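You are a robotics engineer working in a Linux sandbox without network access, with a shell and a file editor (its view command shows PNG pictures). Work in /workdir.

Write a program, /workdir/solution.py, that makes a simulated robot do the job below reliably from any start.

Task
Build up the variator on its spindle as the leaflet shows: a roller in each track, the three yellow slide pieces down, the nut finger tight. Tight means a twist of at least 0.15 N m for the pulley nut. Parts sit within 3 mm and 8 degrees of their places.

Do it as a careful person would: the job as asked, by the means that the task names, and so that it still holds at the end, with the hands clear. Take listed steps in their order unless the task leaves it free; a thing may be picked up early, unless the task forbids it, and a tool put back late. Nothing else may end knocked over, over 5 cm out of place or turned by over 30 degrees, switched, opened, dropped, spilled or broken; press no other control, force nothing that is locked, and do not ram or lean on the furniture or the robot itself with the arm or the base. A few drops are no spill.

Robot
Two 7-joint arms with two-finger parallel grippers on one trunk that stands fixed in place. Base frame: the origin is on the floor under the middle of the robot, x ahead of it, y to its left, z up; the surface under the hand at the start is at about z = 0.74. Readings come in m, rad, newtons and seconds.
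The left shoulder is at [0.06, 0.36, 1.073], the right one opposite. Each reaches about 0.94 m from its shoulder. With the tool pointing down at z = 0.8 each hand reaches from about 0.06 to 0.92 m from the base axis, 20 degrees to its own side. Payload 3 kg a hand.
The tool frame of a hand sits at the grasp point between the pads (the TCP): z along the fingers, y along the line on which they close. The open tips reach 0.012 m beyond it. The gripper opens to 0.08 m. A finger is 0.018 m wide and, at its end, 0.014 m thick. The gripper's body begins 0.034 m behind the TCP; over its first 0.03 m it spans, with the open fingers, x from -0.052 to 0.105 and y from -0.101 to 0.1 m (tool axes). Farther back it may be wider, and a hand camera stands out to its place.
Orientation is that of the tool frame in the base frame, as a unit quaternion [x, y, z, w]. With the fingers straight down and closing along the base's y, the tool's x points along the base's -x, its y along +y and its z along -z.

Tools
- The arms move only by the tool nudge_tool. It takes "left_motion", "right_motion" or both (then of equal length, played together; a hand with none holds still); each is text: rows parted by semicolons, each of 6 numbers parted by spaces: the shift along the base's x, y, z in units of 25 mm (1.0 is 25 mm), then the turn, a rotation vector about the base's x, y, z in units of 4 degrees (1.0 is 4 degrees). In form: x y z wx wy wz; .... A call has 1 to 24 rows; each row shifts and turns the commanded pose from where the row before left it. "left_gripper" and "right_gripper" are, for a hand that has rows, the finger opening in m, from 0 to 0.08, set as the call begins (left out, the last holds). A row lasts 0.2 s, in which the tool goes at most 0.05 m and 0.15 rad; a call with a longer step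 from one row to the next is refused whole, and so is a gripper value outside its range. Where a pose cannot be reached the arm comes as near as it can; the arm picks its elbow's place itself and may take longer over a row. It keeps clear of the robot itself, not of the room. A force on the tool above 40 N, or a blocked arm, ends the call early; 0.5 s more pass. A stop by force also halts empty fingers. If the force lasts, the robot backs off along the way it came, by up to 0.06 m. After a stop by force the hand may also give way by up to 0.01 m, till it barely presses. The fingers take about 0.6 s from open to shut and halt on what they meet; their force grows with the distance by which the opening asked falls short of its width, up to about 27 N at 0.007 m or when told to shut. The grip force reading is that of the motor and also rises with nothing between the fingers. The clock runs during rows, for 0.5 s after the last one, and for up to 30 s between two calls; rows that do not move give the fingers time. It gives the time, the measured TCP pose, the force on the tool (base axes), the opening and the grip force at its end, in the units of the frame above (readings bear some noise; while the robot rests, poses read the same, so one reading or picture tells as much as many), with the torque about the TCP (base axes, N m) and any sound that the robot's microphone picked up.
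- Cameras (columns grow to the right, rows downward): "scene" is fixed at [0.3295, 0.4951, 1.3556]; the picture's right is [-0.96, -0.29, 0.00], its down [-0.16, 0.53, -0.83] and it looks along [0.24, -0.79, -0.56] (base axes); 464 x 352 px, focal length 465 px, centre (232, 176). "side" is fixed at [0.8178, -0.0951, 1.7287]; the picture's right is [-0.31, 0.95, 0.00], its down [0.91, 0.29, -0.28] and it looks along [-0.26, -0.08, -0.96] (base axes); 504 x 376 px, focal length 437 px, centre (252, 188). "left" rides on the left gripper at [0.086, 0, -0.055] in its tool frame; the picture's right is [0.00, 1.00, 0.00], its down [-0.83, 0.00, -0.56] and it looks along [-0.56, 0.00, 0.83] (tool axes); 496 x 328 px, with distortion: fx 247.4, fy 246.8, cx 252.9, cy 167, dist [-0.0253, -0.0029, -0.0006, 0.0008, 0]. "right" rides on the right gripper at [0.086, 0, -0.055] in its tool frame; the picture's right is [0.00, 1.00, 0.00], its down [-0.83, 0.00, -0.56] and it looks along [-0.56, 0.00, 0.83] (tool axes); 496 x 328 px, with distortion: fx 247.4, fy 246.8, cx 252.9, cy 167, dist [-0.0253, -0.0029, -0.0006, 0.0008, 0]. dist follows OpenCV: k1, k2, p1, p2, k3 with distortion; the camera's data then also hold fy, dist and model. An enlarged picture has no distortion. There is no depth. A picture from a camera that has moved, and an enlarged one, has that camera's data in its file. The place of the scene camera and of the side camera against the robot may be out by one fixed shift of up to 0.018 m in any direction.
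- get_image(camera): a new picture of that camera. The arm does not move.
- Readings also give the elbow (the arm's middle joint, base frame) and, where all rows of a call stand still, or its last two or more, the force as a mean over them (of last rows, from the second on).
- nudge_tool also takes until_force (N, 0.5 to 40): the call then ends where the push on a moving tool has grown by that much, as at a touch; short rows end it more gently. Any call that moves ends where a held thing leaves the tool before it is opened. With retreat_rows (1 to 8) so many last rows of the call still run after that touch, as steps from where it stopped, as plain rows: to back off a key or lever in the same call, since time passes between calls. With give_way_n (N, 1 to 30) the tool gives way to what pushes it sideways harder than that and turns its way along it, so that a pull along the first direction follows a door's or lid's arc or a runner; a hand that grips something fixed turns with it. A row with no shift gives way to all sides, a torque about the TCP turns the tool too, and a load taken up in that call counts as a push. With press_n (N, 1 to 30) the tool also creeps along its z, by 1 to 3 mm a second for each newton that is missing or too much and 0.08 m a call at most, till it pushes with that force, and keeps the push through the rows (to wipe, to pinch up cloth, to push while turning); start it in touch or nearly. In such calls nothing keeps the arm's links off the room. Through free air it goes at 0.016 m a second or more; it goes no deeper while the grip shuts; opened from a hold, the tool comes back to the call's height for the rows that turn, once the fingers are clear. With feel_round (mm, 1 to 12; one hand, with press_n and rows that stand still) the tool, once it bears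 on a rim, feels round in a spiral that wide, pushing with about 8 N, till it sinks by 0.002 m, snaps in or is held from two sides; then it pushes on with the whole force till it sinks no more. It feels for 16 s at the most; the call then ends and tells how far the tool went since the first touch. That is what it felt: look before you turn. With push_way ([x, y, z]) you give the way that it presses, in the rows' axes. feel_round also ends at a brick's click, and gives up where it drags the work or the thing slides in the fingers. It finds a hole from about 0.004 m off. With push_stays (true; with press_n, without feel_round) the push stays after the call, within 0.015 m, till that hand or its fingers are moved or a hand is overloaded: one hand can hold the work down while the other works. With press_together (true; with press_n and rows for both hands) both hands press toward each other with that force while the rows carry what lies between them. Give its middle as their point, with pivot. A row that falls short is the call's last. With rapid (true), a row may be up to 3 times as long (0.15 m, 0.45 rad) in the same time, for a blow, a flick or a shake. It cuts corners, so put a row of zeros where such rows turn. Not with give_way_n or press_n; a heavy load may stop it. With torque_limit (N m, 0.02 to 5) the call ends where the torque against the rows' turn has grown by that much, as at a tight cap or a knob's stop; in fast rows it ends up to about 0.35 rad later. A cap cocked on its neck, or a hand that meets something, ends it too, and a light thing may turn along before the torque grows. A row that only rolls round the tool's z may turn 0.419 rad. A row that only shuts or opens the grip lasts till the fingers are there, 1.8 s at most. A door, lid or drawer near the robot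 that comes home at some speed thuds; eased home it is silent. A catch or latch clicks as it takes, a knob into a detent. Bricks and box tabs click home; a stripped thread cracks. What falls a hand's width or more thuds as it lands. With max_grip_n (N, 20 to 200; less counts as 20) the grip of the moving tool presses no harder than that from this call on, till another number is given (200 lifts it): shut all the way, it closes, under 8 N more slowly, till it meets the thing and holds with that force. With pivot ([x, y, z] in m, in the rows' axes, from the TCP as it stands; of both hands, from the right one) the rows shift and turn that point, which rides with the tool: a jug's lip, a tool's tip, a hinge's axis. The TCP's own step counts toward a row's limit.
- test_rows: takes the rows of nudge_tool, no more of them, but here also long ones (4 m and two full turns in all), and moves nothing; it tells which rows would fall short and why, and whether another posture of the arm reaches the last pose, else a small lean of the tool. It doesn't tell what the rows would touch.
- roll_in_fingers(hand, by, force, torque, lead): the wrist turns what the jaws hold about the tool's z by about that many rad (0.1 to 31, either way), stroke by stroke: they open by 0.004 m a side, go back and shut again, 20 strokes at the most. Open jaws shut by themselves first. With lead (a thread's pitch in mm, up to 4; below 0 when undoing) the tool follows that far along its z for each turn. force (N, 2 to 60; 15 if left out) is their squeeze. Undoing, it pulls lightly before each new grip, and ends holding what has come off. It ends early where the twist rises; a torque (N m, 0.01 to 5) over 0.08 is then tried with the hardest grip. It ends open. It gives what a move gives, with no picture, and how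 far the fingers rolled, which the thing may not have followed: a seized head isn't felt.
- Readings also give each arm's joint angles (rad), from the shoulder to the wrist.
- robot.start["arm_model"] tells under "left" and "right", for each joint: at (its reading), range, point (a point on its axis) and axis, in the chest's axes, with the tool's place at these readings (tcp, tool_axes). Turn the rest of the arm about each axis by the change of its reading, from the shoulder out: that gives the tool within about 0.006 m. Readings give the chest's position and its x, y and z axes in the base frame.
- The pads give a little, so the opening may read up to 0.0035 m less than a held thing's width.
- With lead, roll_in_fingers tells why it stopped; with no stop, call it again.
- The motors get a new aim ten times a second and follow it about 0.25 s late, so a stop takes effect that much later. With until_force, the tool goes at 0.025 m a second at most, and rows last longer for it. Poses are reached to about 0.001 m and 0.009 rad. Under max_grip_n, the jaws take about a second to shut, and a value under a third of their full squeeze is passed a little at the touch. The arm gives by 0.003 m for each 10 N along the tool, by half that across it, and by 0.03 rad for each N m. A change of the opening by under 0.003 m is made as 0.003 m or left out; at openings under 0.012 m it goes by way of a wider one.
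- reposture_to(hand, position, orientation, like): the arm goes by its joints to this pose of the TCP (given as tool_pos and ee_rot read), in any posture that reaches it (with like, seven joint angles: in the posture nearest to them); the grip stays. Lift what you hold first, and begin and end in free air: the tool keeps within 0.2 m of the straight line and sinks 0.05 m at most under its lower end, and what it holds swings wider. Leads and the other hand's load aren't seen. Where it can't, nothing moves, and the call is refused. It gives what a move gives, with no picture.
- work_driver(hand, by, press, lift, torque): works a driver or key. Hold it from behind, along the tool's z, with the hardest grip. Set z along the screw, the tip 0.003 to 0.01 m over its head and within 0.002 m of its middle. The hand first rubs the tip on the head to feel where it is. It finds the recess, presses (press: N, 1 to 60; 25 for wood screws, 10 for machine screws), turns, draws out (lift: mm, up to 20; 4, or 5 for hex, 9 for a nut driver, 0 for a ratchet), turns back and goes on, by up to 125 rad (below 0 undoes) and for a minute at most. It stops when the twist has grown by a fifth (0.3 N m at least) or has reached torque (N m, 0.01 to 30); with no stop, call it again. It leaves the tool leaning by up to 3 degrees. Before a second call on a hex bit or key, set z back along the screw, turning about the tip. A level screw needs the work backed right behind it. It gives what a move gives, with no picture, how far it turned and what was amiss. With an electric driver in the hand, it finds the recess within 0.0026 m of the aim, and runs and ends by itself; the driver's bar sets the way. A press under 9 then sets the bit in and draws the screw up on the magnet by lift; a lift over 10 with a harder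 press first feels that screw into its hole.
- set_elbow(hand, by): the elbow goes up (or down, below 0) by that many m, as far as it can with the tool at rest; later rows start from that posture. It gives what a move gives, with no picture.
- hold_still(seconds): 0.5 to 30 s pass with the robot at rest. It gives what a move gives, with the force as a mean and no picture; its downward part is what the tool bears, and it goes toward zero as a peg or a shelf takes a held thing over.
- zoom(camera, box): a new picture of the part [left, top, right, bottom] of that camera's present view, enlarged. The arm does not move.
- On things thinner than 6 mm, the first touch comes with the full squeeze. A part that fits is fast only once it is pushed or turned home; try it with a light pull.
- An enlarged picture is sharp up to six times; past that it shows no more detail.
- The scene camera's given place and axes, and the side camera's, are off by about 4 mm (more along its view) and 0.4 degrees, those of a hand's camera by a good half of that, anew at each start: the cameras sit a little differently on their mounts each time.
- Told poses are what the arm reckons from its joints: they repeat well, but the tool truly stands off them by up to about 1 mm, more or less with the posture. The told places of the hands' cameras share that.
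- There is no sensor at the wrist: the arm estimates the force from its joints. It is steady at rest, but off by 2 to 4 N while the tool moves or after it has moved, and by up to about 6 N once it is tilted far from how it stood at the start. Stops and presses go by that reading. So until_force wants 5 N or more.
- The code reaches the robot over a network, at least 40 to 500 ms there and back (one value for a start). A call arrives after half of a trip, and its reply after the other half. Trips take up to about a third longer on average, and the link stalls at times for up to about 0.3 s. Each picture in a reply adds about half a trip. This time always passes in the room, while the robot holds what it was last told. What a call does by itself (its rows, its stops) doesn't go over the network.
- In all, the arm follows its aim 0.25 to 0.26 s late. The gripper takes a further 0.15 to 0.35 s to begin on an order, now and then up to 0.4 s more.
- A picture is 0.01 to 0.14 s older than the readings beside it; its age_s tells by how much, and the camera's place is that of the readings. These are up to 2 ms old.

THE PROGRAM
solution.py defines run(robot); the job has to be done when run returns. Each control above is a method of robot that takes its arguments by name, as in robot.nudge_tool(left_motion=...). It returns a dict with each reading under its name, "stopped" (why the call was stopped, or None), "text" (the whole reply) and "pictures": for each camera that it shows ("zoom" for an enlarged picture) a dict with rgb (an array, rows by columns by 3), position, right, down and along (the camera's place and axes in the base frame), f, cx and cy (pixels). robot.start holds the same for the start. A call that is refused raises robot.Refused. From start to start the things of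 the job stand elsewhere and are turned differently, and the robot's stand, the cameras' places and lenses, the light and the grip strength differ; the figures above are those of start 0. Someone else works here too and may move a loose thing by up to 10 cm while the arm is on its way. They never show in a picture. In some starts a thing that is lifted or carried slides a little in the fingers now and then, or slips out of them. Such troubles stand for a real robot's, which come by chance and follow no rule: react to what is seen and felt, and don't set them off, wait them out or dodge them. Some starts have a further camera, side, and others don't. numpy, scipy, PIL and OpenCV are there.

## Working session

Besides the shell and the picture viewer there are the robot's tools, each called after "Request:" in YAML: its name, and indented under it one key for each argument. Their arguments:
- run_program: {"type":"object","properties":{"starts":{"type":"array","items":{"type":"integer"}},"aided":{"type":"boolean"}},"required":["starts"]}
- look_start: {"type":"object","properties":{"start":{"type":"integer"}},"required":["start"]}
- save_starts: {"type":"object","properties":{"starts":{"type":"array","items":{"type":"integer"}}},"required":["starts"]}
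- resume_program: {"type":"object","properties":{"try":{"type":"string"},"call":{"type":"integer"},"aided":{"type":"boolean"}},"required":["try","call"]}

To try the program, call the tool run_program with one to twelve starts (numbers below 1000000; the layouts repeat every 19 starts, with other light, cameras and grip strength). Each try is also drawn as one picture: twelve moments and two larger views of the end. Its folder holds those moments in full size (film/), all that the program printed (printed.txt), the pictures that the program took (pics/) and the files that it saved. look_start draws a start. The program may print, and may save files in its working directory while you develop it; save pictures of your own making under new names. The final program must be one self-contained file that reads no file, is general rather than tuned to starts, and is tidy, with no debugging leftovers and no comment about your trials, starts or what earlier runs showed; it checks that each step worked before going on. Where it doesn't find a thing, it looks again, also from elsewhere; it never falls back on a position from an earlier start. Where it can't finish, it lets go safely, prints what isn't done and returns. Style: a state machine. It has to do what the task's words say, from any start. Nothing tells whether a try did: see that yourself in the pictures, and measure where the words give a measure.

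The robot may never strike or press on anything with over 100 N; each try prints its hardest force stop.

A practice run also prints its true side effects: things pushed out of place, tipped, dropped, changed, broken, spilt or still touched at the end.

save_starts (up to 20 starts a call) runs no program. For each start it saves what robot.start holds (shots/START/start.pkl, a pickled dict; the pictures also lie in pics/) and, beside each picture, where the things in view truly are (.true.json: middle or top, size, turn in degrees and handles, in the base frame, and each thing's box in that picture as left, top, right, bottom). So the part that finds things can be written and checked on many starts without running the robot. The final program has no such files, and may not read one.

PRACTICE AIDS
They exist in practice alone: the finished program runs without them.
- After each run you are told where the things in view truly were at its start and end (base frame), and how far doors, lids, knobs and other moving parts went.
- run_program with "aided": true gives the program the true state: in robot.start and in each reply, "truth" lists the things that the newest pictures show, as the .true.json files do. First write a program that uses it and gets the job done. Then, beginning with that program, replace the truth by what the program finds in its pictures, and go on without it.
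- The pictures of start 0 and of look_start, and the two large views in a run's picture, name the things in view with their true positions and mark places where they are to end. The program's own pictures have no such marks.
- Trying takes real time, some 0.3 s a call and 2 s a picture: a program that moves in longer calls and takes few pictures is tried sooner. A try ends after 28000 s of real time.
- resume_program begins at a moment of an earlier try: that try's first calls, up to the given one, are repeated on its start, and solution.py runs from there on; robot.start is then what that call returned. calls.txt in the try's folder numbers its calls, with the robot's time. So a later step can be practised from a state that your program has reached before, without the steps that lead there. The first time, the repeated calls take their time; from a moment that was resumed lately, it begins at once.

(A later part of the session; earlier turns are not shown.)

```bash
cd /workdir; ls; ls dev; cat dev/p1_geometry.py dev/p2_shapes.py
```

```text
dev
pics
runs
shots
solution.py
start0
e1.py
e2.py
e3.py
e4.py
e5.py
lib0.py
m1.py
m2.py
m3.py
m4.py
m5.py
mont.py
off.py
p1_geometry.py
p2_shapes.py
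p3_seeing.py
p4_arm.py
vis.py
"""Builds up a variator on its spindle with the right arm.

The hand camera is calibrated on the spindle, every part is found by matching its shape to the
edges in enlarged pictures, and a state machine takes the parts through the leaflet's steps:
boss, sliding sheave, six rollers, ramp plate, three slide pieces, washer, nut.
"""
from collections import namedtuple
from dataclasses import dataclass, field

import cv2
import numpy as np
from scipy.spatial.transform import Rotation

MM = 0.001
DEG = np.pi / 180


# ---------------------------------------------------------------- geometry

def unit(v):
    v = np.asarray(v, float)
    return v / np.maximum(np.linalg.norm(v, axis=-1, keepdims=True), 1e-12)


def pose(position=(0, 0, 0), turn=(0, 0, 0)):
    """A 4 x 4 pose from a position and a rotation vector."""
    T = np.eye(4)
    T[:3, :3] = Rotation.from_rotvec(turn).as_matrix()
    T[:3, 3] = position
    return T


def upright(x, y, z, yaw=0.0):
    return pose((x, y, z), (0, 0, yaw))


def inverse(T):
    return np.linalg.inv(T)


def carry(T, points):
    return np.asarray(points) @ T[:3, :3].T + T[:3, 3]


def stepped(T, step):
    """T shifted by step[:3] and turned about its own origin by step[3:], in the outer axes."""
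    moved = pose(T[:3, 3] + step[:3], step[3:])
    moved[:3, :3] = moved[:3, :3] @ T[:3, :3]
    return moved


def wrapped(angle, period=2 * np.pi):
    return (angle + period / 2) % period - period / 2


def yaw_of(T):
    return np.arctan2(T[1, 0] - T[0, 1], T[0, 0] + T[1, 1])


def tilt_of(T):
    return np.arccos(np.clip(T[2, 2], -1, 1))


def difference(T, U):
    """The step that takes T to U."""
    return np.r_[U[:3, 3] - T[:3, 3], Rotation.from_matrix(U[:3, :3] @ T[:3, :3].T).as_rotvec()]


def raised(T, height):
    return pose((0, 0, height)) @ T


def ring(radius, z, count=48):
    a = np.arange(count) * 2 * np.pi / count
    return np.c_[radius * np.cos(a), radius * np.sin(a), np.full(count, float(z))]


def lathe(profile, count=48):
    return np.array([ring(r, z, count) for r, z in profile])


def capped(rings):
    rings = np.array(rings, float)
    ends = [np.broadcast_to(r.mean(0), r.shape)[None] for r in (rings[0], rings[-1])]
    return np.concatenate([ends[0], rings, ends[1]])


def rectangle(x0, x1, y0, y1, z):
    return [(x0, y0, z), (x1, y0, z), (x1, y1, z), (x0, y1, z)]


def block(x0, x1, y0, y1, z0, z1):
    return capped([rectangle(x0, x1, y0, y1, z0), rectangle(x0, x1, y0, y1, z1)])


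def spun(solid, degrees):
    return carry(upright(0, 0, 0, np.radians(degrees)), solid)


class Shape:
    """A body made of lofts (stacks of rings, in mm), with the edges that a camera can see of it."""

    def __init__(self, solids, spacing):
        ends, normals, triangles = [], [], []
        for solid in solids:
            a = np.asarray(solid, float) * MM
            b = np.roll(a, -1, 1)
            n = unit(np.cross(b[1:] - a[:-1], a[1:] - b[:-1]))
            ends += [np.stack([a[1:-1], b[1:-1]], 2), np.stack([a[:-1], a[1:]], 2)]
            normals += [np.stack([n[:-1], n[1:]], 2), np.stack([np.roll(n, 1, 1), n], 2)]
            triangles += [np.stack([a[:-1], b[:-1], b[1:]], 2), np.stack([a[:-1], b[1:], a[1:]], 2)]
        ends = np.concatenate([e.reshape(-1, 2, 3) for e in ends])
        normals = np.concatenate([n.reshape(-1, 2, 3) for n in normals])
        triangles = np.concatenate([t.reshape(-1, 3, 3) for t in triangles])
        area = np.linalg.norm(np.cross(triangles[:, 1] - triangles[:, 0], triangles[:, 2] - triangles[:, 0]), axis=1)
        self.triangles = triangles[area > 1e-11]
        self.corners = np.unique(self.triangles.reshape(-1, 3).round(6), axis=0)
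        self.middle = (self.corners.min(0) + self.corners.max(0)) / 2
        run = ends[:, 1] - ends[:, 0]
        length = np.linalg.norm(run, axis=1)
        bend = np.sum(normals[:, 0] * normals[:, 1], axis=1)
        real = (length > 1e-5) & (bend < 0.9999) & (np.linalg.norm(normals, axis=2).min(1) > 0.5)
        counts = np.where(real, np.maximum(1, np.round(length / (spacing * MM))), 0).astype(int)
        edge = np.repeat(np.arange(len(ends)), counts)
        share = (np.arange(len(edge)) - np.repeat(np.cumsum(counts) - counts, counts) + 0.5) / counts[edge]
        self.points = ends[edge, 0] + run[edge] * share[:, None]
        self.tangents = unit(run[edge])
        self.normals = normals[edge]
        self.crease = bend[edge] < 0.9

    def edges(self, T, eye, screens=()):
        """Indices of the edge points in sight from eye, past the body itself and past the screens."""
        local = carry(inverse(T), eye)
        facing = np.einsum('ijk,ik->ij', self.normals, self.points - local)
        outline = facing[:, 0] * facing[:, 1] < 0
        index = np.flatnonzero(outline | self.crease)
        index = index[self.depth(local, self.points[index] - local) > 0.997]
        for shape, place in screens:
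            to_screen = inverse(place)
            start = carry(to_screen, eye)
            index = index[shape.depth(start, carry(to_screen @ T, self.points[index]) - start) > 0.997]
        return index

    def depth(self, eye, rays):
        """How far along each ray, in its own lengths, the body is first met."""
        a, b, c = (self.triangles - eye).transpose(1, 0, 2)
        sides = [np.cross(a, b), np.cross(b, c), np.cross(c, a)]
        volume = np.sum(a * sides[1], axis=1)
        u, v, w = [rays.astype(np.float32) @ (s * np.sign(volume)[:, None]).T.astype(np.float32) for s in sides]
        ray, face = np.nonzero((u > 0) & (v > 0) & (w > 0))
        depth = np.full(len(rays), np.inf)
        np.minimum.at(depth, ray, np.abs(volume[face]) / (u[ray, face] + v[ray, face] + w[ray, face]))
        return depth


# ---------------------------------------------------------------- the shapes of the things, in mm

def fixture_solids():
    return [lathe([(0, 20), (55, 20), (55, 23), (7, 32), (7, 72), (6, 75), (6, 90), (4.55, 92), (0, 92)], 96),
            block(-49.7, 49.7, -49.7, 49.7, 0, 11.8)]


def boss_solids():
    return [lathe([(7.3, 0.85), (8.15, 0), (9.7, 0), (11, 1.3), (11, 28.7), (9.7, 30), (8.15, 30), (7.3, 29.15),
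                   (7.3, 0.85)])]


def rib_solids():
    rib = capped([rectangle(43, 53, -2, 2, 12.5), rectangle(43, 53, -2, 2, 38), rectangle(44, 53, -1, 1, 40)])
    return [spun(rib, angle) for angle in (0, 120, 240)]


def sheave_solids():
    """The guide ribs stand at 0, 120 and 240 degrees, the roller tracks at 30 degrees from them."""
    solids = [lathe([(11.3, 0), (16, 0), (55, 10.5), (55, 30.2), (51.9, 30.2), (51.9, 12.6), (16, 12.6), (16, 28.2),
                     (15.4, 28.8), (11.3, 28.8), (11.3, 0)], 72)]
    ramp = capped([[(32, y, 12.6), (51.5, y, 12.6), (51.5, y, 29)] for y in (-7.6, 7.6)])
    for angle in range(30, 390, 60):
        solids += [spun(solid, angle) for solid in
                   (block(16, 51, 7.6, 8.9, 12.6, 22.3), block(16, 51, -8.9, -7.6, 12.6, 22.3), ramp)]
    return solids + rib_solids()


def roller_solids():
    """The axis lies along y, through the origin."""
    tube = lathe([(3.5, -7), (8.2, -7), (9, -6.2), (9, 6.2), (8.2, 7), (3.5, 7), (3.5, -7)], 40)
    return [carry(pose(turn=(90 * DEG, 0, 0)), tube)]


def plate_solids():
    """The notches lie at 0, 120 and 240 degrees."""
    side = np.arcsin(6.5 / 51)
    third = [(38.7, -6.5, 0), (38.7, 6.5, 0)]
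    third += [(51 * np.cos(a), 51 * np.sin(a), 0) for a in np.linspace(side, 120 * DEG - side, 24)]
    outline = np.concatenate([spun(third, angle) for angle in (0, 120, 240)])
    inner, up = outline * 0.25, np.array([0, 0, 4.0])
    return [np.array([inner, outline, outline + up, inner + up]),
            lathe([(15, 3), (15, 4), (15, 13.5), (14.5, 14), (7.8, 14), (7.3, 13.5), (7.3, 0)])]


def slide_solids():
    """The slot opens toward +x."""
    solids = [block(-7, -2.1, -8, 8, 6.3, 15),
              capped([rectangle(-4, -2.1, -4.8, 4.8, 0), rectangle(-5.4, -2.1, -6.1, 6.1, 2),
                      rectangle(-5.4, -2.1, -6.1, 6.1, 6.3)])]
    for k in (1, -1):
        solids += [block(-2.1, 6.5, 2.4 * k, 8 * k, 6.3, 15),
                   capped([rectangle(-2.1, 6.5, 3.1 * k, 4.8 * k, 0), rectangle(-2.1, 6.5, 2.4 * k, 6.1 * k, 2),
                           rectangle(-2.1, 6.5, 2.4 * k, 6.1 * k, 6.3)])]
    return solids


def washer_solids():
    return [lathe([(6.3, 0), (14, 0), (14, 3), (6.3, 3), (6.3, 0)])]


def nut_solids():
    """Two of the flats face +y and -y."""
    corner = 19 / np.sqrt(3)
    return [lathe([(6, 0), (13, 0), (13, 1.2), (11.8, 2.1), (6, 2.1)]),
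            np.array([ring(9, 2, 6), ring(corner, 2.1, 6), ring(corner, 12.4, 6), ring(9, 12.4, 6)]),
            lathe([(9.4, 12.4), (8.9, 13), (6, 13), (6, 0)])]


def pad_solids():
    """One fingertip in the tool's axes, its face at y = 0."""
    return [capped([rectangle(-8.8, 8.8, y0, y1, -7), rectangle(-8.8, 8.8, y0, y1, 8.1), rectangle(-4.5, 4.5, y0, y1, 11)])
            for y0, y1 in ((0, 9.3), (9.3, 14.3))]


def shank_solids():
    return [capped([rectangle(-9, 9, 8, 16, -7), rectangle(-11, 11, 19, 29, -25), rectangle(-11, 11, 12, 29, -38)])]


FIXTURE = Shape(fixture_solids(), 1.6)
RIBS = Shape(rib_solids(), 0.8)
PAD = Shape(pad_solids(), 0.6)
SHANK = Shape(shank_solids(), 2)
FINGER = Shape([solid * (1.04, 1.02, 1.04) - (0, 0.2, 0) for solid in pad_solids() + shank_solids()], 2)
```

```bash
cd /workdir; cat dev/p3_seeing.py dev/p4_arm.py
```

```text
# ---------------------------------------------------------------- seeing

Fit = namedtuple('Fit', 'pose score')
HEADINGS = 8


class View:
    """A picture with the pose of its camera."""

    def __init__(self, picture, mount_error):
        self.rgb = np.asarray(picture['rgb'])
        self.height, self.width = self.rgb.shape[:2]
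        axes = np.array([picture['right'], picture['down'], picture['along']], float).T
        self.told = pose(picture['position'], Rotation.from_matrix(axes).as_rotvec())
        self.focal = np.array([picture['f'], picture.get('fy', picture['f'])], float)
        self.centre = np.array([picture['cx'], picture['cy']], float) - 0.5
        self.dist = np.array(picture.get('dist', np.zeros(5)), float)
        exposure = 100 / max(np.median(self.rgb), 30)
        self.smooth = cv2.GaussianBlur(16 * np.sqrt(self.rgb.astype(np.float32) * np.float32(exposure) + 6), (0, 0), 0.9)
        self.grain = float(np.median(np.linalg.norm(self.smooth[1:] - self.smooth[:-1], axis=2)))
        self.screens = []
        self.correct(mount_error)
        self._headings = None

    def correct(self, mount_error):
        self.T = self.told @ mount_error
        self.eye = self.T[:3, 3]

    def project(self, points):
        p = (np.asarray(points, float) - self.eye) @ self.T[:3, :3]
        z = np.maximum(p[..., 2], 1e-3)
        x, y = p[..., 0] / z, p[..., 1] / z
        if self.dist.any():
            k1, k2, p1, p2, k3 = self.dist[:5]
            r2 = np.minimum(x * x + y * y, 2.5)
            gain = 1 + r2 * (k1 + r2 * (k2 + r2 * k3))
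            x, y = (x * gain + 2 * p1 * x * y + p2 * (r2 + 2 * x * x),
                    y * gain + 2 * p2 * x * y + p1 * (r2 + 2 * y * y))
        return np.stack([x, y], -1) * self.focal + self.centre

    def rays(self, pixels):
        xy = (np.asarray(pixels, float).reshape(-1, 2) - self.centre) / self.focal
        if self.dist.any():
            xy = cv2.undistortPoints(xy[:, None], np.eye(3), self.dist)[:, 0]
        return np.c_[xy, np.ones(len(xy))] @ self.T[:3, :3].T

    def on_level(self, pixels, z):
        rays = self.rays(pixels)
        return self.eye + rays * ((z - self.eye[2]) / rays[:, 2])[:, None]

    def pixels_per_m(self, point):
        return self.focal[0] / ((point - self.eye) @ self.T[:3, 2])

    def inside(self, pixels, margin=2):
        return np.all((pixels >= margin) & (pixels <= np.array([self.width, self.height]) - 1 - margin), axis=-1)

    @staticmethod
    def sample(image, pixels):
        grid = np.asarray(pixels, np.float32)
        return cv2.remap(image, grid[..., 0], grid[..., 1], cv2.INTER_LINEAR, borderMode=cv2.BORDER_REPLICATE)

    def trust(self, slope):
        """From 0 to 1: how surely a slope of the picture's colour is an edge."""
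        excess = np.maximum(slope - self.grain - 0.3, 0)
        return excess / (excess + 2.0)

    def outline(self, shape, T, index=None):
        """The shape's edge points in sight: their indices, places, pixels and normals in the picture."""
        if index is None:
            index = shape.edges(T, self.eye, self.screens)
            index = index[self.inside(self.project(carry(T, shape.points[index])), 3)]
        points = carry(T, shape.points[index])
        pixels = self.project(points)
        along = unit(self.project(points + 1e-4 * shape.tangents[index] @ T[:3, :3].T) - pixels)
        return index, points, pixels, np.c_[-along[:, 1], along[:, 0]]

    def find_edges(self, pixels, normal, reach):
        """Along each normal: the offset to the picture's edge, and the trust in that edge."""
        if not len(pixels):
            return np.zeros(0), np.zeros(0)
        along = np.c_[normal[:, 1], -normal[:, 0]]
        steps = np.arange(-reach - 1.5, reach + 1.6, 0.5)
        line = pixels[:, None] + steps[None, :, None] * normal[:, None]
        profile = sum(self.sample(self.smooth, line + k * along[:, None]) for k in (-2, -1, 0, 1, 2)) / 5
        slope = np.linalg.norm(profile[:, 2:] - profile[:, :-2], axis=2)
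        left, mid, right = slope[:, :-2], slope[:, 1:-1], slope[:, 2:]
        offsets = steps[2:-2]
        merit = np.where((mid >= left) & (mid > right), self.trust(mid), 0)
        best = np.argmax(merit * np.exp(-0.5 * (offsets / reach) ** 2), axis=1)
        pick = np.arange(len(best)), best
        fine = 0.25 * (left[pick] - right[pick]) / np.minimum(left[pick] - 2 * mid[pick] + right[pick], -1e-6)
        return offsets[best] + np.clip(fine, -0.5, 0.5), merit[pick]

    def headings(self):
        """Half-size maps of the evidence for an edge, one for each direction of its normal."""
        if self._headings is None:
            gx, gy = (cv2.Sobel(self.smooth, cv2.CV_32F, *order) / 8 for order in ((1, 0), (0, 1)))
            maps = []
            for angle in np.arange(HEADINGS) * np.pi / HEADINGS:
                c, s = np.float32(np.cos(angle)), np.float32(np.sin(angle))
                across, along = np.linalg.norm(gx * c + gy * s, axis=2), np.linalg.norm(gy * c - gx * s, axis=2)
                evidence = self.trust(across) * across ** 2 / (across ** 2 + 4 * along ** 2 + 1e-6)
                maps.append(cv2.GaussianBlur(evidence, (0, 0), 1.5)[::2, ::2])
            self._headings = np.array(maps)
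        return self._headings


def slide_over(view, shape, T, radius):
    """The best match among all level shifts of a pose up to radius."""
    _, _, pixels, normal = view.outline(shape, T)
    if len(pixels) < 20:
        return Fit(T, 0.0)
    keep = slice(None, None, 1 + len(pixels) // 250)
    heading = np.round(np.arctan2(normal[keep, 1], normal[keep, 0]) / np.pi * HEADINGS).astype(int) % HEADINGS
    maps = view.headings()
    middle = carry(T, shape.middle)
    span = int(radius * view.pixels_per_m(middle) / 2) + 1
    padded = np.pad(maps, ((0, 0), (span, span + 1), (span, span + 1)))
    total = np.zeros((2 * span + 1, 2 * span + 1), np.float32)
    for k, (u, v) in zip(heading, np.round(pixels[keep] / 2).astype(int)):
        total += padded[k, v:v + 2 * span + 1, u:u + 2 * span + 1]
    row, column = np.unravel_index(np.argmax(total), total.shape)
    moved = view.on_level(view.project(middle) + 2 * (np.array([column, row]) - span), middle[2])[0]
    return Fit(pose(moved - middle) @ T, float(total[row, column]) / len(heading))


def robust_step(jacobian, residual, weight, scale, prior, offset):
    """A least-squares step that lets stray edges go and keeps near the prior (given as inverse spreads)."""
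    step = np.zeros(jacobian.shape[1])
    for _ in range(5):
        w = weight / (1 + ((residual - jacobian @ step) / scale) ** 2) / scale ** 2
        step = np.linalg.solve(jacobian.T @ (jacobian * w[:, None]) + prior.T @ prior,
                               jacobian.T @ (w * residual) - prior.T @ prior @ offset)
    return step


def edge_terms(view, shape, T, reach, pivot, index=None):
    """How the shape's edges miss the picture's, and how a shift and a turn about pivot would move them."""
    index, points, pixels, normal = view.outline(shape, T, index)
    offset, trust = view.find_edges(pixels, normal, reach)
    gradient = np.stack([np.sum((view.project(points + 1e-5 * axis) - pixels) * normal, axis=1) / 1e-5
                         for axis in np.eye(3)], axis=1)
    jacobian = np.c_[gradient, np.cross(points - pivot, gradient)]
    return jacobian, offset, trust * min(1, 80 / max(len(index), 1)), index


def agreement(view, shape, T):
    """From 0 to 1: the share of the shape's edges that the picture shows where they should be."""
    _, _, pixels, normal = view.outline(shape, T)
    if len(pixels) < 20:
        return 0.0
    offset, trust = view.find_edges(pixels, normal, 3)
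    width = max(0.9, 0.16 * MM * view.pixels_per_m(T[:3, 3]))
    return float(np.mean(trust * np.exp(-0.5 * (offset / width) ** 2)))


def refine(views, shape, T, slack, axes=np.eye(3), reaches=(6, 4, 3, 2)):
    """Fits the shape's edges to the pictures; slack gives the spreads (mm, degrees) of the start pose in axes."""
    spread = np.array(slack, float) * (MM, MM, MM, DEG, DEG, DEG)
    prior = np.kron(np.eye(2), axes.T) / spread[:, None]
    total = np.zeros(6)
    for reach in reaches:
        pivot = carry(T, shape.middle)
        terms = [edge_terms(view, shape, T, reach, pivot)[:3] for view in views]
        jacobian, offset, weight = (np.concatenate(column) for column in zip(*terms))
        step = robust_step(jacobian, offset, weight, reach / 4, prior, total)
        total += step
        T = pose(pivot + step[:3], step[3:]) @ pose(-pivot) @ T
    return Fit(T, float(np.mean([agreement(view, shape, T) for view in views])))


def best_fit(view, shape, poses, radius, slack, axes=np.eye(3), tries=3):
    """Slides each pose over the picture and refines the most promising ones."""
    rough = sorted((slide_over(view, shape, T, radius) for T in poses), key=lambda fit: -fit.score)
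    fits = [refine([view], shape, fit.pose, slack, axes, (8, 5, 4, 3, 2)) for fit in rough[:tries]]
    return max(fits, key=lambda fit: fit.score)


def calibrate(fixture_views, finger_views, fixture, mount_error):
    """The hand camera's true seat and the fixture's pose, from pictures of the fixture and of the fingertips."""
    prior = np.diag(1 / np.array([4 * MM] * 3 + [0.5 * DEG] * 3 + [20 * MM] * 3 + [5 * DEG]))
    total = np.zeros(10)
    for reach in (24, 16, 10, 6, 4, 3, 2, 2):
        sights = [(view, FIXTURE, fixture) for view in fixture_views]
        sights += [(view, PAD, place) for view, places in finger_views for place in places]
        rows = []
        for view, shape, T in sights:
            view.correct(mount_error)
            by_camera, offset, weight, _ = edge_terms(view, shape, T, reach, view.eye)
            by_fixture = np.zeros((len(offset), 4))
            if shape is FIXTURE:
                by_fixture[:, :3] = by_camera[:, :3]
                by_fixture[:, 3] = by_camera[:, 5] + np.cross(view.eye - T[:3, 3], by_camera[:, :3])[:, 2]
            else:
                weight = weight * 0.05
            rows.append((np.c_[-by_camera @ np.kron(np.eye(2), view.T[:3, :3]), by_fixture], offset, weight))
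        jacobian, offset, weight = (np.concatenate(column) for column in zip(*rows))
        step = robust_step(jacobian, offset, weight, reach / 4, prior, total)
        total += step
        mount_error = mount_error @ pose(step[:3], step[3:6])
        fixture = stepped(fixture, np.r_[step[6:9], 0, 0, step[9]])
    for view in fixture_views:
        view.correct(mount_error)
    return mount_error, Fit(fixture, min(agreement(view, FIXTURE, fixture) for view in fixture_views))


# ---------------------------------------------------------------- the arm

DOWN = pose(turn=(0, np.pi, 0))
TIP = 11 * MM
WIDE_OPEN = 0.08


class Setback(Exception):
    """A step did not go as it should; the text says what was seen or felt."""


class Lost(Setback):
    """The part has left the fingers."""


def pointing_down(position, yaw=0.0, pitch=0.0):
    """A tool pose; at yaw 0 the camera is on the robot's side, and a positive pitch lifts it."""
    return upright(*position, yaw) @ DOWN @ pose(turn=(0, pitch, 0))


class Arm:
    """One arm with its gripper and its camera."""

    def __init__(self, robot, side):
        self.robot, self.side = robot, side
        self.reading = robot.start
        self.aim = self.tool
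        self.opening = self.gap
        self.holding = False
        model = robot.start['arm_model'][side]
        self.shoulder = np.array(robot.start['chest position']) + model['point'][0]
        self.mount_error = np.eye(4)
        self.lens = View(robot.start['pictures'][side], self.mount_error)
        self.mount = inverse(self.tool) @ self.lens.told
        self.mount_samples = 1

    @property
    def tool(self):
        turn = Rotation.from_quat(self.reading[self.side + '_ee_rot']).as_rotvec()
        return pose(self.reading[self.side + '_tool_pos'], turn)

    @property
    def gap(self):
        return self.reading[self.side + '_finger_gap']

    @property
    def force(self):
        return np.array(self.reading[self.side + '_force'])

    def call(self, control, **arguments):
        self.reading = getattr(self.robot, control)(**arguments)
        return self.reading

    def play(self, path, opening=None, **options):
        """Runs through a list of tool poses; gives the reason why it stopped early, or None."""
        if opening is not None:
            self.opening = options[self.side + '_gripper'] = round(float(np.clip(opening, 0, WIDE_OPEN)), 4)
        for first in range(0, len(path), 24):
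            poses = [self.aim] + list(path[first:first + 24])
            steps = [difference(a, b) / np.repeat([0.025, 4 * DEG], 3) for a, b in zip(poses, poses[1:])]
            rows = '; '.join(' '.join(f'{value:.4f}' for value in step) for step in steps)
            reading = self.call('nudge_tool', **{self.side + '_motion': rows}, **options)
            short = any('out of reach' in key for key in reading)
            self.aim = self.tool if reading['stopped'] or short else poses[-1]
            if reading['stopped']:
                return reading['stopped']
        return None

    def line(self, target, stride=20 * MM):
        step = difference(self.aim, target)
        count = int(np.ceil(max(np.linalg.norm(step[:3]) / stride, np.linalg.norm(step[3:]) / 0.08, 1)))
        return [stepped(self.aim, step * (k + 1) / count) for k in range(count)]

    def follow(self, path, **options):
        """Runs a path through free air, and checks that it got there."""
        stop = self.play(path, **options)
        if self.holding and self.gap < self.held_gap - 4 * MM:
            raise Lost(f'the fingers closed to {self.gap / MM:.1f} mm on the way')
        if stop:
            raise Setback(stop)
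        miss = difference(self.tool, path[-1])
        if np.linalg.norm(miss[:3]) > 5 * MM or np.linalg.norm(miss[3:]) > 3 * DEG:
            raise Setback(f'the hand ended {np.linalg.norm(miss[:3]) / MM:.0f} mm short of its aim')

    def move(self, target, stride=20 * MM, **options):
        self.follow(self.line(target, stride), **options)

    def settle(self, target, tolerance=0.3 * MM, point=(0, 0, 0), tries=6):
        """Nudges the tool till a point that rides with it reads where it should be, against the joints' friction."""
        for _ in range(tries):
            miss = carry(target, point) - carry(self.tool, point)
            turn = difference(self.tool, target)[3:]
            if np.linalg.norm(miss * (1, 1, 0.6)) < tolerance and np.linalg.norm(turn) < 0.5 * DEG:
                break
            self.follow([stepped(self.aim, 0.7 * np.r_[miss, turn])])

    def lower(self, depth, force=6.0, stride=2 * MM):
        """Goes straight down by depth or till it touches; tells whether it touched."""
        return bool(self.play(self.line(raised(self.aim, -depth), stride), until_force=force))

    def set_opening(self, opening, **options):
        self.play([self.aim], opening, **options)

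    def finger_poses(self, tool):
        half = self.gap / 2
        return [tool @ upright(0, half, 0), tool @ upright(0, -half, 0, np.pi)]

    def view_from(self, picture):
        view = View(picture, self.mount_error)
        view.tool = view.told @ inverse(self.mount)
        view.screens = [(FINGER, place) for place in self.finger_poses(view.tool)]
        return view

    def look(self):
        return self.view_from(self.robot.get_image(camera=self.side)['pictures'][self.side])

    def zoom(self, box):
        reply = self.robot.zoom(camera=self.side, box=[int(round(side)) for side in box])
        return self.view_from(reply['pictures']['zoom'])

    def look_at(self, points, margin=4 * MM):
        """An enlarged picture that holds these points."""
        lens = self.lens
        lens.told = self.tool @ self.mount
        lens.correct(self.mount_error)
        pixels = lens.project(points).reshape(-1, 2)
        size = np.array([lens.width, lens.height], float)
        extent = np.ptp(pixels, axis=0) + 2 * margin * lens.pixels_per_m(np.reshape(points, (-1, 3)).mean(0))
        half = size * np.clip(np.max(extent / size), 1 / 6, 0.9) / 2
        middle = np.clip((pixels.min(0) + pixels.max(0)) / 2, half, size - half)
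        return self.zoom(np.r_[middle - half, middle + half])

    def learn_mount(self, view):
        """Averages the camera's told place on the hand over the pictures, as single readings are rounded."""
        self.mount_samples += 1
        self.mount = stepped(self.mount, difference(self.mount, inverse(self.tool) @ view.told) / self.mount_samples)
```

```bash
cd /workdir; cat dev/e5.py; cat dev/mont.py; ls runs; ls shots | head -30; ls shots/0 shots/0/pics
```

```text
import pickle
np.set_printoptions(precision=2,suppress=True,linewidth=200)
def run(robot):
    left=Arm(robot,'left'); left.move(pointing_down((0.40,0.36,1.10)),0.04)
    arm=Arm(robot,'right'); arm.reading=left.reading
    T=[t for t in robot.start['truth'] if t['name']=='steel plate'][0]['centre']
    arm.move(pointing_down((0.52,-0.24,1.04),0,10*DEG),0.04,opening=0.08)
    v=arm.look()
    rough=[]
    for x in np.arange(0.42,0.76,0.06):
        for y in np.arange(-0.38,-0.1,0.06):
            rough.append(slide_over(v,FIXTURE,upright(x,y,0.74),0.04))
    rough.sort(key=lambda f:-f.score)
    fits=[]
    for f in rough[:4]:
        z=arm.look_at(carry(f.pose,FIXTURE.corners),0.02)
        g=best_fit(z,FIXTURE,[f.pose],0.012,(10,10,3,.1,.1,5)); fits.append(g)
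        print('cand',f.pose[:3,3]*1000,round(f.score,2),g.pose[:3,3]*1000,round(g.score,2))
    F=max(fits,key=lambda f:f.score).pose
    x0,y0=F[:2,3]
    for k,(dx,pitch) in enumerate([(-0.08,15),(0.0,0)]):
        arm.move(pointing_down((x0+dx,y0-0.04,1.03),0,pitch*DEG),0.04)
        for i in range(2):
            for j in range(3):
                arm.zoom([j*149,i*103,j*149+198,i*103+131])
    V=[]
    for dx,dy,z,yaw in [(0,0.05,0.95,0),(0,-0.05,0.95,0),(0,0,0.87,-60),(0,0,0.87,0),(0,0,0.87,60),(0,0,0.87,120),(0,0,0.87,180),(0,0,0.95,150),(0,0,0.95,60)]:
        arm.move(pointing_down((x0+dx,y0+dy,z),yaw*DEG),opening=0.03)
        v=arm.look_at(carry(F,FIXTURE.corners)); arm.learn_mount(v); V.append(v)
    arm.move(pointing_down((x0-0.1,y0,0.95),0))
    fv=arm.look_at(np.concatenate([carry(p,PAD.corners) for p in arm.finger_poses(arm.tool)])); fv.screens=[]
    fv.tool=fv.told@inverse(arm.mount)
    fingers=[(fv,arm.finger_poses(fv.tool))]
    E,fit=calibrate(V,fingers,F,np.eye(4)); arm.mount_error=E; F=fit.pose
    print('E',E[:3,3]*1000,difference(np.eye(4),E)[3:]/DEG,'F',F[:3,3]*1000,yaw_of(F)/DEG,round(fit.score,2),'mount',arm.mount[:3,3]*1000,'pad',[round(agreement(fv,PAD,p),2) for p in fingers[0][1]])
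    print('per view',[(difference(F,refine([v],FIXTURE,F,(5,5,5,.01,.01,.01)).pose)[:3]*1000) for v in V])
    arm.set_opening(0.0)
    things=[np.array(t['centre'][:2]) for t in robot.start['truth']]
    for dx,dy,h in [(0,0,0.092),(-0.2,-0.2,0),(-0.2,0.15,0),(0.0,-0.2,0),(0.05,0.235,0),(-0.2,0.0,0)]:
        p=F[:2,3]+(dx,dy)
        if h==0 and min(np.linalg.norm(p-t)-(0.05 if t[1]<y0-0.1 else 0) for t in things)<0.035: continue
        arm.move(pointing_down((*arm.aim[:2,3],0.88))); arm.move(pointing_down((*p,0.88)))
        arm.move(pointing_down((*p,F[2,3]+h+TIP+0.004))); f0=arm.force; o=[]
        for k in range(7):
            arm.move(raised(arm.aim,-0.001)); o.append((round((arm.tool[2,3]-F[2,3]-h)*1000,1),round(arm.force[2]-f0[2],1)))
        print('touch',dx,dy,np.array(o).T.tolist())
    arm.move(pointing_down((*arm.aim[:2,3],0.88)))
import sys, cv2, numpy as np, os
def mont(files,out,cols=3,rot=False,scale=1,label=True):
    ims=[]
    for f in files:
        im=cv2.imread(f) if isinstance(f,str) else f
        if rot: im=im[::-1,::-1].copy()
        if scale!=1: im=cv2.resize(im,None,fx=scale,fy=scale,interpolation=cv2.INTER_AREA if scale<1 else cv2.INTER_CUBIC)
        if label and isinstance(f,str): cv2.putText(im,'/'.join(f.split('/')[-2:])[-34:],(3,14),0,0.45,(0,255,255),1)
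        ims.append(im)
    h=max(i.shape[0] for i in ims); w=max(i.shape[1] for i in ims)
    rows=(len(ims)+cols-1)//cols
    M=np.zeros((rows*h,cols*w,3),np.uint8)
    for k,i in enumerate(ims): M[k//cols*h:k//cols*h+i.shape[0],k%cols*w:k%cols*w+i.shape[1]]=i
    cv2.imwrite(out,M)
if __name__=='__main__':
    import argparse
    a=argparse.ArgumentParser(); a.add_argument('f',nargs='+'); a.add_argument('-o',default='/tmp/m.png'); a.add_argument('-c',type=int,default=3); a.add_argument('-r',action='store_true'); a.add_argument('-s',type=float,default=1)
    a=a.parse_args(); mont(a.f,a.o,a.c,a.r,a.s)
002_start0
003_start0
004_start0
005_start0
005_start1
005_start15
005_start6
006_start0
007_start0
007_start6
0
1
10
11
12
13
14
15
16
17
18
2
3
4
5
6
7
8
9
shots/0:
pics
start.pkl

shots/0/pics:
000_left.json
000_left.png
000_left.true.json
000_right.json
000_right.png
000_right.true.json
000_scene.json
000_scene.png
000_scene.true.json
000_side.json
000_side.png
000_side.true.json
```

View /workdir/start0/pics/000_scene.png

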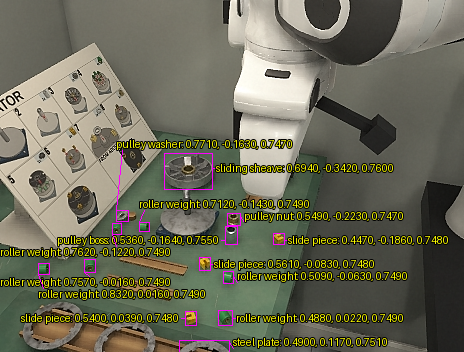

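```bash
cd /workdir; cat shots/0/pics/000_scene.true.json | head -c 3500; echo; ls runs/007_start0/pics | head -80; python3 dev/mont.py $(ls runs/007_start0/pics/*zoom.png | sed -n 5,16p) -c 3 -r -o /tmp/m.png
```

```text
{"time_s": 0.0, "things": [{"name": "pulley boss", "centre": [0.536, -0.164, 0.755], "size": [0.022, 0.022, 0.03], "yaw": -128.0, "tilt": 0, "foot_top_z": [0.74, 0.77], "box": [225, 226, 237, 244]}, {"name": "sliding sheave", "centre": [0.694, -0.342, 0.76], "size": [0.11, 0.11, 0.04], "yaw": -125.0, "tilt": 0, "foot_top_z": [0.74, 0.78], "box": [164, 153, 212, 189]}, {"name": "roller weight", "centre": [0.762, -0.122, 0.749], "size": [0.018, 0.014, 0.018], "yaw": -148.0, "tilt": 0, "foot_top_z": [0.74, 0.758], "box": [112, 223, 121, 234]}, {"name": "roller weight", "centre": [0.757, -0.016, 0.749], "size": [0.018, 0.014, 0.018], "yaw": -145.0, "tilt": 0, "foot_top_z": [0.74, 0.758], "box": [84, 259, 95, 272]}, {"name": "roller weight", "centre": [0.832, 0.016, 0.749], "size": [0.018, 0.014, 0.018], "yaw": 113.0, "tilt": 0, "foot_top_z": [0.74, 0.758], "box": [38, 263, 49, 274]}, {"name": "roller weight", "centre": [0.509, -0.063, 0.749], "size": [0.018, 0.014, 0.018], "yaw": -89.0, "tilt": 0, "foot_top_z": [0.74, 0.758], "box": [223, 271, 233, 283]}, {"name": "roller weight", "centre": [0.488, 0.022, 0.749], "size": [0.018, 0.014, 0.018], "yaw": 47.0, "tilt": 0, "foot_top_z": [0.74, 0.758], "box": [218, 310, 232, 325]}, {"name": "roller weight", "centre": [0.712, -0.143, 0.749], "size": [0.018, 0.014, 0.018], "yaw": -82.0, "tilt": 0, "foot_top_z": [0.74, 0.758], "box": [139, 222, 149, 231]}, {"name": "ramp plate", "centre": [0.512, -0.415, 0.753], "size": [0.102, 0.1, 0.014], "yaw": 12.0, "tilt": 6, "foot_top_z": [0.739, 0.766]}, {"name": "slide piece",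 "centre": [0.561, -0.083, 0.748], "size": [0.014, 0.016, 0.015], "yaw": 138.0, "tilt": 0, "foot_top_z": [0.74, 0.755], "box": [199, 257, 210, 270]}, {"name": "slide piece", "centre": [0.447, -0.186, 0.748], "size": [0.014, 0.016, 0.015], "yaw": -133.0, "tilt": 0, "foot_top_z": [0.74, 0.755], "box": [273, 233, 284, 244]}, {"name": "slide piece", "centre": [0.54, 0.039, 0.748], "size": [0.014, 0.016, 0.015], "yaw": 37.0, "tilt": 0, "foot_top_z": [0.74, 0.755], "box": [185, 311, 196, 325]}, {"name": "pulley washer", "centre": [0.771, -0.163, 0.747], "size": [0.028, 0.028, 0.003], "yaw": -85.0, "tilt": 24, "foot_top_z": [0.738, 0.755], "box": [116, 210, 128, 221]}, {"name": "pulley nut", "centre": [0.549, -0.223, 0.747], "size": [0.026, 0.026, 0.013], "yaw": -29.0, "tilt": 0, "foot_top_z": [0.74, 0.753], "box": [227, 213, 240, 225]}, {"name": "steel plate", "centre": [0.49, 0.117, 0.751], "size": [0.09, 0.09, 0.002], "yaw": -90.0, "tilt": 0, "foot_top_z": [0.75, 0.752], "box": [179, 340, 229, 352]}, {"name": "release bearing", "centre": [0.49, 0.227, 0.745], "size": [0.026, 0.026, 0.01], "yaw": -90.0, "tilt": 0, "foot_top_z": [0.74, 0.75]}]}
000_left.json
000_left.png
000_right.json
000_right.png
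000_scene.json
000_scene.png
000_side.json
000_side.png
003_right.json
003_right.png
004_zoom.json
004_zoom.png
005_zoom.json
005_zoom.png
006_zoom.json
006_zoom.png
008_zoom.json
008_zoom.png
010_zoom.json
010_zoom.png
011_zoom.json
011_zoom.png
012_zoom.json
012_zoom.png
013_zoom.json
013_zoom.png
014_zoom.json
014_zoom.png
015_zoom.json
015_zoom.png
018_zoom.json
018_zoom.png
019_zoom.json
019_zoom.png
020_zoom.json
020_zoom.png
021_zoom.json
021_zoom.png
022_zoom.json
022_zoom.png
023_zoom.json
023_zoom.png
025_zoom.json
025_zoom.png
028_zoom.json
028_zoom.png
030_zoom.json
030_zoom.png
033_zoom.json
033_zoom.png
035_zoom.json
035_zoom.png
038_zoom.json
038_zoom.png
040_zoom.json
040_zoom.png
043_zoom.json
043_zoom.png
046_zoom.json
046_zoom.png
048_zoom.json
048_zoom.png
```

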